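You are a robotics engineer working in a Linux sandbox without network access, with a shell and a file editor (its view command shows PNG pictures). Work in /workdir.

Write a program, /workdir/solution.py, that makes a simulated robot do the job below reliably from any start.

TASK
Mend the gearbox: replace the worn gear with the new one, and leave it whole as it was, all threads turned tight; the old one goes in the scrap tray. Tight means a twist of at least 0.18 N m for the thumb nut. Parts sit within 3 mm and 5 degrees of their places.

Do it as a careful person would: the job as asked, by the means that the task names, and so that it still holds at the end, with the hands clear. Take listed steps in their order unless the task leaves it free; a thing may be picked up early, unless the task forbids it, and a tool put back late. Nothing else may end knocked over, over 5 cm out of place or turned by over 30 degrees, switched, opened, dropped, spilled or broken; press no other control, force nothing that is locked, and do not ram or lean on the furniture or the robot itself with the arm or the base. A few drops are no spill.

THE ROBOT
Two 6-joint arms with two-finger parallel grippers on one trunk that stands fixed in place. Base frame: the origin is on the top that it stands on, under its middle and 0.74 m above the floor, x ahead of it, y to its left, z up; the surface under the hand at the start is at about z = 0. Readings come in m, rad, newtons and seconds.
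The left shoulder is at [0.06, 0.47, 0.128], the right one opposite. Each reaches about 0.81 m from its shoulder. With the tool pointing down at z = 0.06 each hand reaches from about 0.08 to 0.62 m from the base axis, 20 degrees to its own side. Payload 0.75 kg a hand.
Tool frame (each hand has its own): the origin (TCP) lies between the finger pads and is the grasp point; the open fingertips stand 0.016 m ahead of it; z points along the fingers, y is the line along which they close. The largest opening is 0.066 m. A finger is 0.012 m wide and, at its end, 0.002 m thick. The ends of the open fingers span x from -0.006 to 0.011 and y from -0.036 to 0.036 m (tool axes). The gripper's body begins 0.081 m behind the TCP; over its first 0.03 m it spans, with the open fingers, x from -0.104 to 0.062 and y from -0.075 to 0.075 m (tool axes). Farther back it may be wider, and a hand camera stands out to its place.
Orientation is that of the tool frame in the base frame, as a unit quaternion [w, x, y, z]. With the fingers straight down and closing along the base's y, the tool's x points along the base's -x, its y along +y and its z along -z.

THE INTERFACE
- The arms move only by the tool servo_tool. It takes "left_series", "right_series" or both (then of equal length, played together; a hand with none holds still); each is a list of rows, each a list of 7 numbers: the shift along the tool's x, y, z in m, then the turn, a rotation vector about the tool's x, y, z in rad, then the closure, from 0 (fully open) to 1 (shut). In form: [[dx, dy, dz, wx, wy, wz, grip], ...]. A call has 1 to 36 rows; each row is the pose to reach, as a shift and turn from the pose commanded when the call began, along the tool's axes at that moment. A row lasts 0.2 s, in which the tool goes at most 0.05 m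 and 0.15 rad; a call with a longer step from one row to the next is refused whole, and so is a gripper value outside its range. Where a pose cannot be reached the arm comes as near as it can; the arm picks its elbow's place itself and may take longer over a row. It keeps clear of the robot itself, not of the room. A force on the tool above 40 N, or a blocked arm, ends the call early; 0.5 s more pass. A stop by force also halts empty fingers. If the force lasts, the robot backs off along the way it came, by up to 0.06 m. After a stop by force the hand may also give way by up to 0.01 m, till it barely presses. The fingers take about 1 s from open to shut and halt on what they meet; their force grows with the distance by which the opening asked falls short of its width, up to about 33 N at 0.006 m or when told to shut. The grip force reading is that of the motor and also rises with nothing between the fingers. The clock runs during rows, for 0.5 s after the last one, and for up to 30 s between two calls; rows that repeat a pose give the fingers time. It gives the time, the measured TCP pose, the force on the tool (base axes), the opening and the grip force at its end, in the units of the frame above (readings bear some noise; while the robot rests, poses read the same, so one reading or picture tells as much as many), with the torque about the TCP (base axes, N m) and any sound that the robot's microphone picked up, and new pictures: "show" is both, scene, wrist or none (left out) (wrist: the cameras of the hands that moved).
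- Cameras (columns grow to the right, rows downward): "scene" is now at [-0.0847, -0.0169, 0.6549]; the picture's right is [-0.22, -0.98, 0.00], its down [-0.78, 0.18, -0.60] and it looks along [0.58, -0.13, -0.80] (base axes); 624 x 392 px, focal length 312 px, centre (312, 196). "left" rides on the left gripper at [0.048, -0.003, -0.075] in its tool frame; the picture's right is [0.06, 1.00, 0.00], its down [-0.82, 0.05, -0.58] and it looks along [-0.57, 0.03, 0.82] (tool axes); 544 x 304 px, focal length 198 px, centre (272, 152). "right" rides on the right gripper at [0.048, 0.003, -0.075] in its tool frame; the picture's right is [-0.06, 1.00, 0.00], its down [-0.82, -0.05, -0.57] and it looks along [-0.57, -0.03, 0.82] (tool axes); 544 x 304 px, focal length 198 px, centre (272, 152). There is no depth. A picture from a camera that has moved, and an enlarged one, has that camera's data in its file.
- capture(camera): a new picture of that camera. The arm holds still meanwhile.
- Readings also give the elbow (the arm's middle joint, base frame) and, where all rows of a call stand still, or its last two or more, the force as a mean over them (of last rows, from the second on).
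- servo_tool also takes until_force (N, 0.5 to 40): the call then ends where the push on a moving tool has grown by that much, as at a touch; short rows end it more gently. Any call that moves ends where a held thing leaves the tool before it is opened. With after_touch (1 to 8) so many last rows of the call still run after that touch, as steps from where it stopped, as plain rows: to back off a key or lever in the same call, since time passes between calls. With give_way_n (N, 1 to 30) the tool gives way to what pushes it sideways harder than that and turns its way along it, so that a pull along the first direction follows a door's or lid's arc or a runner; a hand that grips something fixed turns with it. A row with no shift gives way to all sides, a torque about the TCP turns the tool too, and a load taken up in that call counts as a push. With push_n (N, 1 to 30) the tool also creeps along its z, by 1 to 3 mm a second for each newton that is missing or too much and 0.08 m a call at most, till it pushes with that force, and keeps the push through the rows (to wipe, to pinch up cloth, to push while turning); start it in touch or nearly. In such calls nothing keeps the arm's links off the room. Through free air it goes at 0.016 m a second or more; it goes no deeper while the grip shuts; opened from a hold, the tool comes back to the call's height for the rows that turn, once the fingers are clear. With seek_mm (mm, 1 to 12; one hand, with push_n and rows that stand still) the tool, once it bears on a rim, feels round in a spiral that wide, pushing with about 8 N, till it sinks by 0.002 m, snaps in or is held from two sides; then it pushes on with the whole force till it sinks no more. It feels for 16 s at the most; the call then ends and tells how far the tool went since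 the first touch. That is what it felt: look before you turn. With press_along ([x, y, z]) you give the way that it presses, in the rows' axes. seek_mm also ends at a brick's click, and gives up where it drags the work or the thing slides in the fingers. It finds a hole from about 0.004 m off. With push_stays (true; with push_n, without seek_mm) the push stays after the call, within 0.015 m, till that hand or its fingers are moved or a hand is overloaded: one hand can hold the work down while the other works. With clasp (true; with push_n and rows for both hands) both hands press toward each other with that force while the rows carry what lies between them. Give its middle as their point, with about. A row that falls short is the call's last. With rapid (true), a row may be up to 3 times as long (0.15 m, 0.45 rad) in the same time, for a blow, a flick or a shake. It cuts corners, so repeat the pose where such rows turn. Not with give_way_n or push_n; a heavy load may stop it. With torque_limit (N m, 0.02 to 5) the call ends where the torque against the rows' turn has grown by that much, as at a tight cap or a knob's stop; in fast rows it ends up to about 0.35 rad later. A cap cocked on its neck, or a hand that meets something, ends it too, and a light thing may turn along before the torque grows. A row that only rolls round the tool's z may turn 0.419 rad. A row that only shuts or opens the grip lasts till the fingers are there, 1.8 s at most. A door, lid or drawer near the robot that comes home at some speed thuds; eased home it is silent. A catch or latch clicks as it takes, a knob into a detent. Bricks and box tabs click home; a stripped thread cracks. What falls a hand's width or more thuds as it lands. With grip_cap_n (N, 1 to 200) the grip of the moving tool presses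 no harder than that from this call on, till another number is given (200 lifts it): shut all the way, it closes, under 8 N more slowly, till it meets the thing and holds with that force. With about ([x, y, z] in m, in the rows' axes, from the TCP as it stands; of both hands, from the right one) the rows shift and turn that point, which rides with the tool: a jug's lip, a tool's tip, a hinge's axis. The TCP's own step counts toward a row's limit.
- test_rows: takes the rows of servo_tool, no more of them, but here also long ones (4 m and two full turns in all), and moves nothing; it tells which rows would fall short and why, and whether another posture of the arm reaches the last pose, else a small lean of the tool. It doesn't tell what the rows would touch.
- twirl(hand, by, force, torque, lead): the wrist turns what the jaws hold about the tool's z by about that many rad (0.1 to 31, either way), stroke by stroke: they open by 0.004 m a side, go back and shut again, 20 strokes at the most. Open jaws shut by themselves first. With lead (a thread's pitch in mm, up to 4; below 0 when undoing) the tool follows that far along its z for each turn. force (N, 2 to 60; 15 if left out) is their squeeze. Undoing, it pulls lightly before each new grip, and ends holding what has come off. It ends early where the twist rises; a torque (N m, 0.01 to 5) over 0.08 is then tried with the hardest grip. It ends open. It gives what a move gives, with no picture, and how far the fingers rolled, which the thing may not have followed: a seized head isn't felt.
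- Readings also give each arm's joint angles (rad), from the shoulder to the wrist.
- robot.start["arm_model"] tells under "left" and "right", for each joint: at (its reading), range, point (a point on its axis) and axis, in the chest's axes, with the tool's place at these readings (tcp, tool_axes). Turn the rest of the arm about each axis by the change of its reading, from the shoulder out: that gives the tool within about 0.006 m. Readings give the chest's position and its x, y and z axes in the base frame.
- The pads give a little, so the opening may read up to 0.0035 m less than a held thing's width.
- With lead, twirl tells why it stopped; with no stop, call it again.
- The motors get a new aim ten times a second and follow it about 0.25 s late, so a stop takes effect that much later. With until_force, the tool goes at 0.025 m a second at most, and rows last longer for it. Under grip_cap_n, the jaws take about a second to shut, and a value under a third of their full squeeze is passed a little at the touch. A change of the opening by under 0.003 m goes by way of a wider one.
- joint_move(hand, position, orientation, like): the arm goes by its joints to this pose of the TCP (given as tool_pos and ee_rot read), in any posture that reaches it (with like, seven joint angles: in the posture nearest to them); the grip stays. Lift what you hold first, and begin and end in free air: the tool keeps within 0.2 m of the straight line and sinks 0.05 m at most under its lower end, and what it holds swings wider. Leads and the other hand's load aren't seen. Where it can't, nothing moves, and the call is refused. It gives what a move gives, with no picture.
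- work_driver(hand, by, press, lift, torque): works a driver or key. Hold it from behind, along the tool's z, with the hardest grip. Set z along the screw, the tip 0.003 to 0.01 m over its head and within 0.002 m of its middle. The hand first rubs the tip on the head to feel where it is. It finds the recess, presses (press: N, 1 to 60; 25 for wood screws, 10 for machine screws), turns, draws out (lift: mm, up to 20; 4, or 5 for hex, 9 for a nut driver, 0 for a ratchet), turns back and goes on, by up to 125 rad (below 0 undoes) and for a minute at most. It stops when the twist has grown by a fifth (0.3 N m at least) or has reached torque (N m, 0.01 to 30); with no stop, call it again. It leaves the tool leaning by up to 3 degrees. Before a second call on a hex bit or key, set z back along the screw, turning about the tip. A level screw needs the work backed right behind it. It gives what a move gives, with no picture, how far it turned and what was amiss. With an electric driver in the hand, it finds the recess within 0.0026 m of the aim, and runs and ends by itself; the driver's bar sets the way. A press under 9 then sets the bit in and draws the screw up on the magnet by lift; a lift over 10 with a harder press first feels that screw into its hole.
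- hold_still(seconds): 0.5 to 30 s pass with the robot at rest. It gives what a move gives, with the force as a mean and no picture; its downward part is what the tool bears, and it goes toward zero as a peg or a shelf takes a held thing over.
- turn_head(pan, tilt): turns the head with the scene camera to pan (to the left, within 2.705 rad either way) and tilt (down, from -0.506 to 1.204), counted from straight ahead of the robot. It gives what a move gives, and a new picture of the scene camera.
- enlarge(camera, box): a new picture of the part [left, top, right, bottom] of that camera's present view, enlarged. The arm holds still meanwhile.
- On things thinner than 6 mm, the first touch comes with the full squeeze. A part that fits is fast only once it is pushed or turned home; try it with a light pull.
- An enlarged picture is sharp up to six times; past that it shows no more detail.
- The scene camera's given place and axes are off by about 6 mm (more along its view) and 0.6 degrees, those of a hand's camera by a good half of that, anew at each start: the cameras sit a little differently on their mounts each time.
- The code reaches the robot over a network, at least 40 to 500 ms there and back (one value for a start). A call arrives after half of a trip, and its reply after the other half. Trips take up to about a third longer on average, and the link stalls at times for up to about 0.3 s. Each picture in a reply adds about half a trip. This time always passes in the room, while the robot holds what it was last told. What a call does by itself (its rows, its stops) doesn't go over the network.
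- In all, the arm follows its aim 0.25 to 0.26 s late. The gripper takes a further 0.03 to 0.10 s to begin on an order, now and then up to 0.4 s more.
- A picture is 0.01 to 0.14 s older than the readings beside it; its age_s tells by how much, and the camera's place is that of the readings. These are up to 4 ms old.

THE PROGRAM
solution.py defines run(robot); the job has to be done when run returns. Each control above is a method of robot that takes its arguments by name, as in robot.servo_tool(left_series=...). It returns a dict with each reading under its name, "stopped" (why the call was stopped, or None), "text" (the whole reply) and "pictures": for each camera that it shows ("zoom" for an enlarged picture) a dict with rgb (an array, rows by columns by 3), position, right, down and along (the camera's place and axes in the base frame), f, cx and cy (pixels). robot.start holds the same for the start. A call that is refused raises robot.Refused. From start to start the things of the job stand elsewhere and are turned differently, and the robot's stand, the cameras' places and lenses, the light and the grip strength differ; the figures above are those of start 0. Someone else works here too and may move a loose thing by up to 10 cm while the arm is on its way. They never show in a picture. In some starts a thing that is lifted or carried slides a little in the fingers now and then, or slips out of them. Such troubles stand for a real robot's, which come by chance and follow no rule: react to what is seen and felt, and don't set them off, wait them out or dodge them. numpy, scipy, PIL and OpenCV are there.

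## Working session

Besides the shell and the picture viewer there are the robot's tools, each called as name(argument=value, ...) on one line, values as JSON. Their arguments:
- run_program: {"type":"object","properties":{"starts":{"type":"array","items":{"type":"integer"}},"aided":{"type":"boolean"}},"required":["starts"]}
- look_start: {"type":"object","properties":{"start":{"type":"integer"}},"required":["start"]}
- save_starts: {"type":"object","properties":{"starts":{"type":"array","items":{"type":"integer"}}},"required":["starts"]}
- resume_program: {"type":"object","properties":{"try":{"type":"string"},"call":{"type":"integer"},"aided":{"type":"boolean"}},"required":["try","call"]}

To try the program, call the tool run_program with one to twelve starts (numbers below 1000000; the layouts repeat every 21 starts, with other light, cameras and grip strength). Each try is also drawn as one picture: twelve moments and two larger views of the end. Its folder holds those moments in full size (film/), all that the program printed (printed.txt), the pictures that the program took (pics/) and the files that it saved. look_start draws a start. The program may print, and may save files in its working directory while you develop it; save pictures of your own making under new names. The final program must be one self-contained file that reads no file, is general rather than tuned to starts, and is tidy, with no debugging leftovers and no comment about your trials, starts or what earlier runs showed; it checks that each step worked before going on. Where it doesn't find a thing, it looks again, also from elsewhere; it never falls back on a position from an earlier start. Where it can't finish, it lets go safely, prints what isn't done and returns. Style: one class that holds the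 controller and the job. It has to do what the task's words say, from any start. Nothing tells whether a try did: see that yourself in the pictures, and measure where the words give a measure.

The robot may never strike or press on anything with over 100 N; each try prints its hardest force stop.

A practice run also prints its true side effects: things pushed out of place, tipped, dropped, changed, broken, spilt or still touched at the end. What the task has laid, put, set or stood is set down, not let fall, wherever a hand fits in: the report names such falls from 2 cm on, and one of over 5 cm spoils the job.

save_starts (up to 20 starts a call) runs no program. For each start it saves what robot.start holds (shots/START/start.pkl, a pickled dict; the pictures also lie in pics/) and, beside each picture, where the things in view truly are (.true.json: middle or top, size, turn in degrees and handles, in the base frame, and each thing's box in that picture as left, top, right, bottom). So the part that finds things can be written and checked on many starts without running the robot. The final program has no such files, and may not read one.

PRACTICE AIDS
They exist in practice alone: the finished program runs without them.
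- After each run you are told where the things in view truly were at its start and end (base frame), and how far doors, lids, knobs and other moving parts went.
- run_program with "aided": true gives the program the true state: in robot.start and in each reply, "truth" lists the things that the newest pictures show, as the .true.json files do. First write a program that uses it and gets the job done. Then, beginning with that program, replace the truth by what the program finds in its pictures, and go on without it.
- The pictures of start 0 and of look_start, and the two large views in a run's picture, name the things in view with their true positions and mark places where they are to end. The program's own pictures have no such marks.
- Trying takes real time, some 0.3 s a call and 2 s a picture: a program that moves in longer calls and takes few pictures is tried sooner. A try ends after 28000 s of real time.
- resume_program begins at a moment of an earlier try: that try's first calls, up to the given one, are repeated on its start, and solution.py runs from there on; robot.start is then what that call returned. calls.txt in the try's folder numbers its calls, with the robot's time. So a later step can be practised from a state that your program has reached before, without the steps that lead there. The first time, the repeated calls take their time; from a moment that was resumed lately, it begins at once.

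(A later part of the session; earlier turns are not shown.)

View /workdir/runs/056_start7009/film.png

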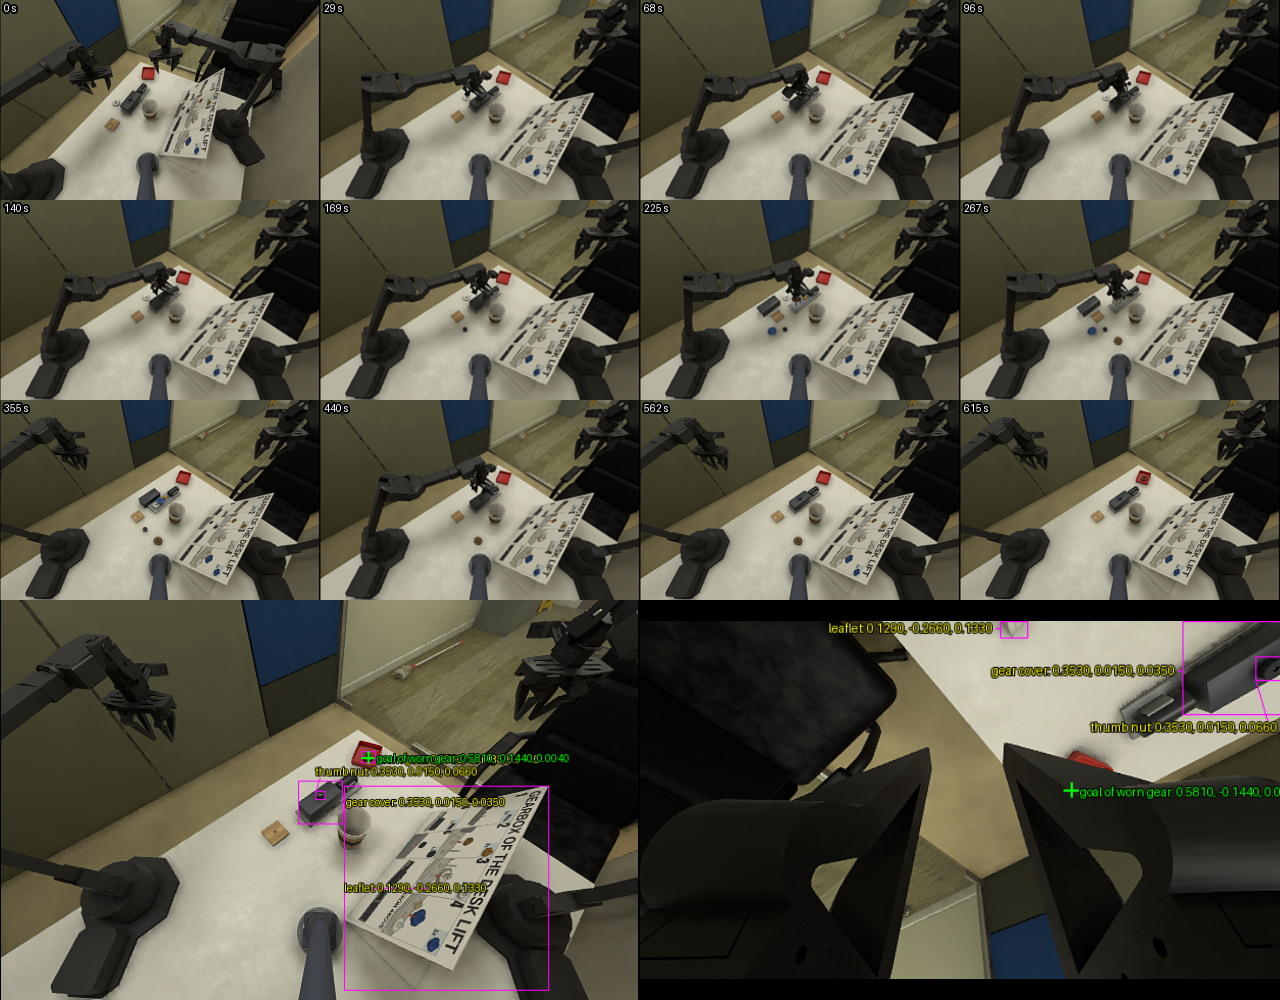

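View /tmp/m1.png

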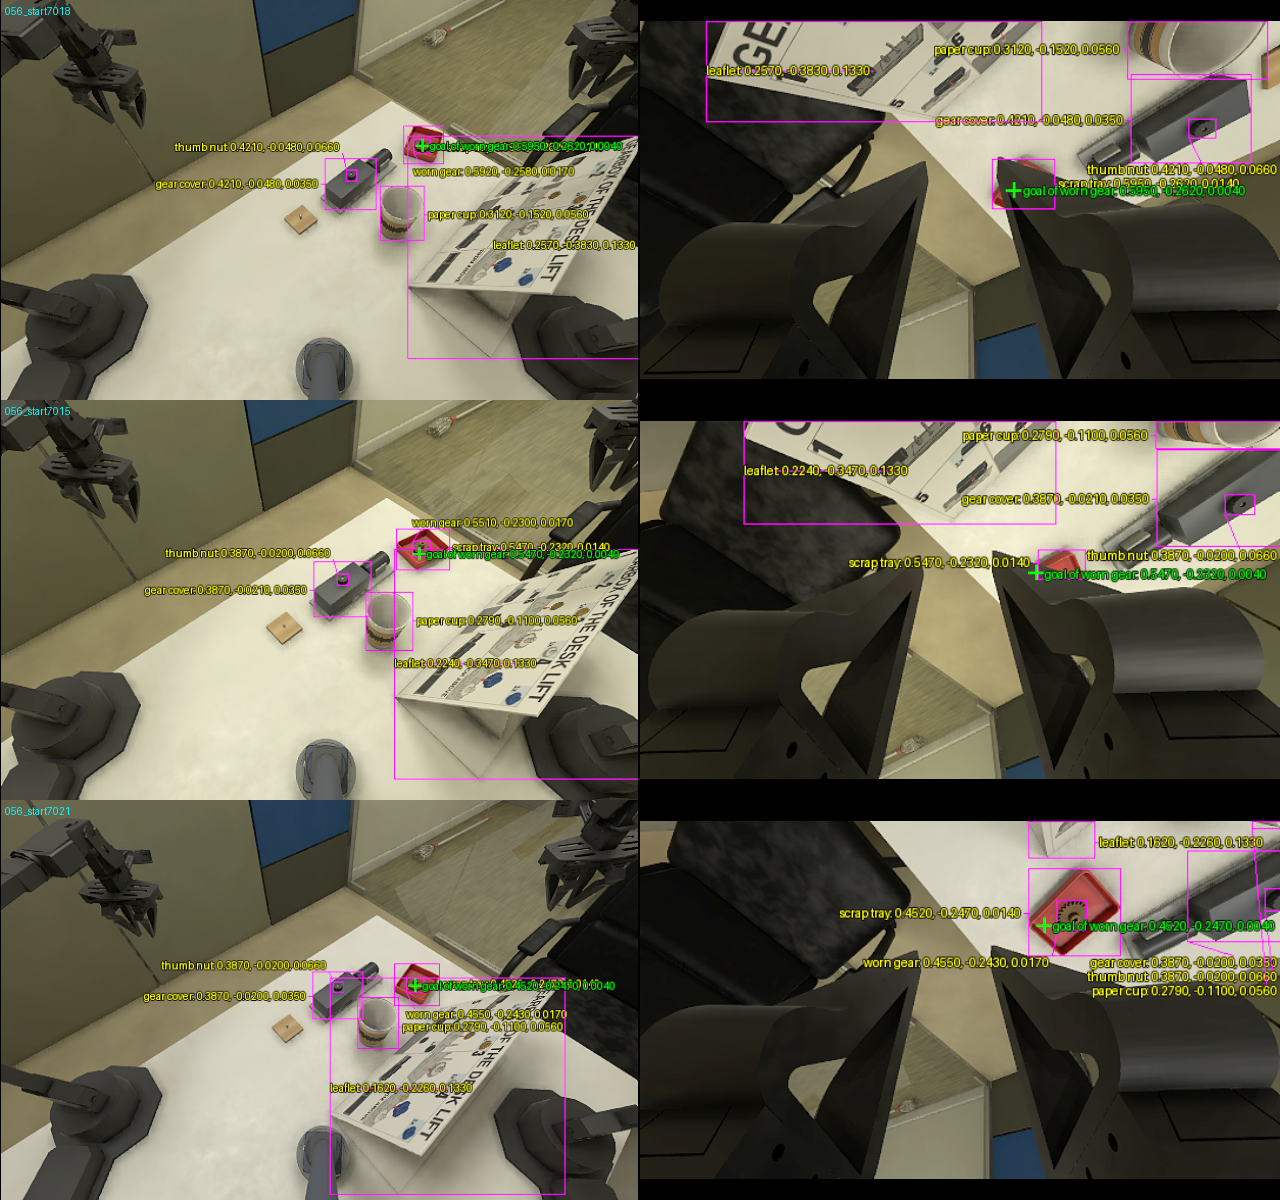

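View /tmp/m2.png

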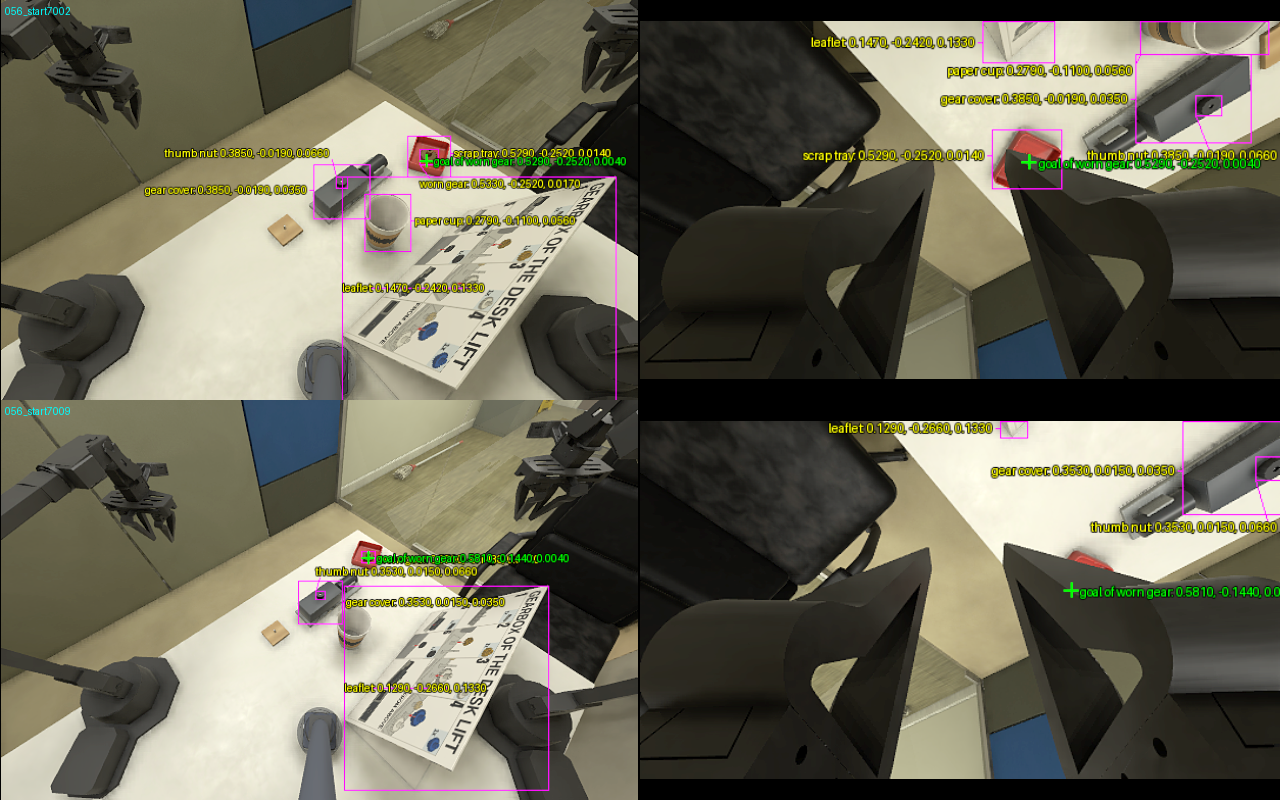

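```bash
cd /workdir; cmp solution.py runs/056_start7009/solution.py && echo "same as the tried one"; python3 -c "import ast;t=ast.parse(open('solution.py').read());print([ (type(n).__name__, n.name) for n in t.body if isinstance(n,(ast.ClassDef,))])"; grep -nE "open\(|truth|pickle|imwrite|\.save\(|np\.load" solution.py | head; wc -l solution.py
```

```text
same as the tried one
[('ClassDef', 'GearboxMender')]
1804 solution.py
```

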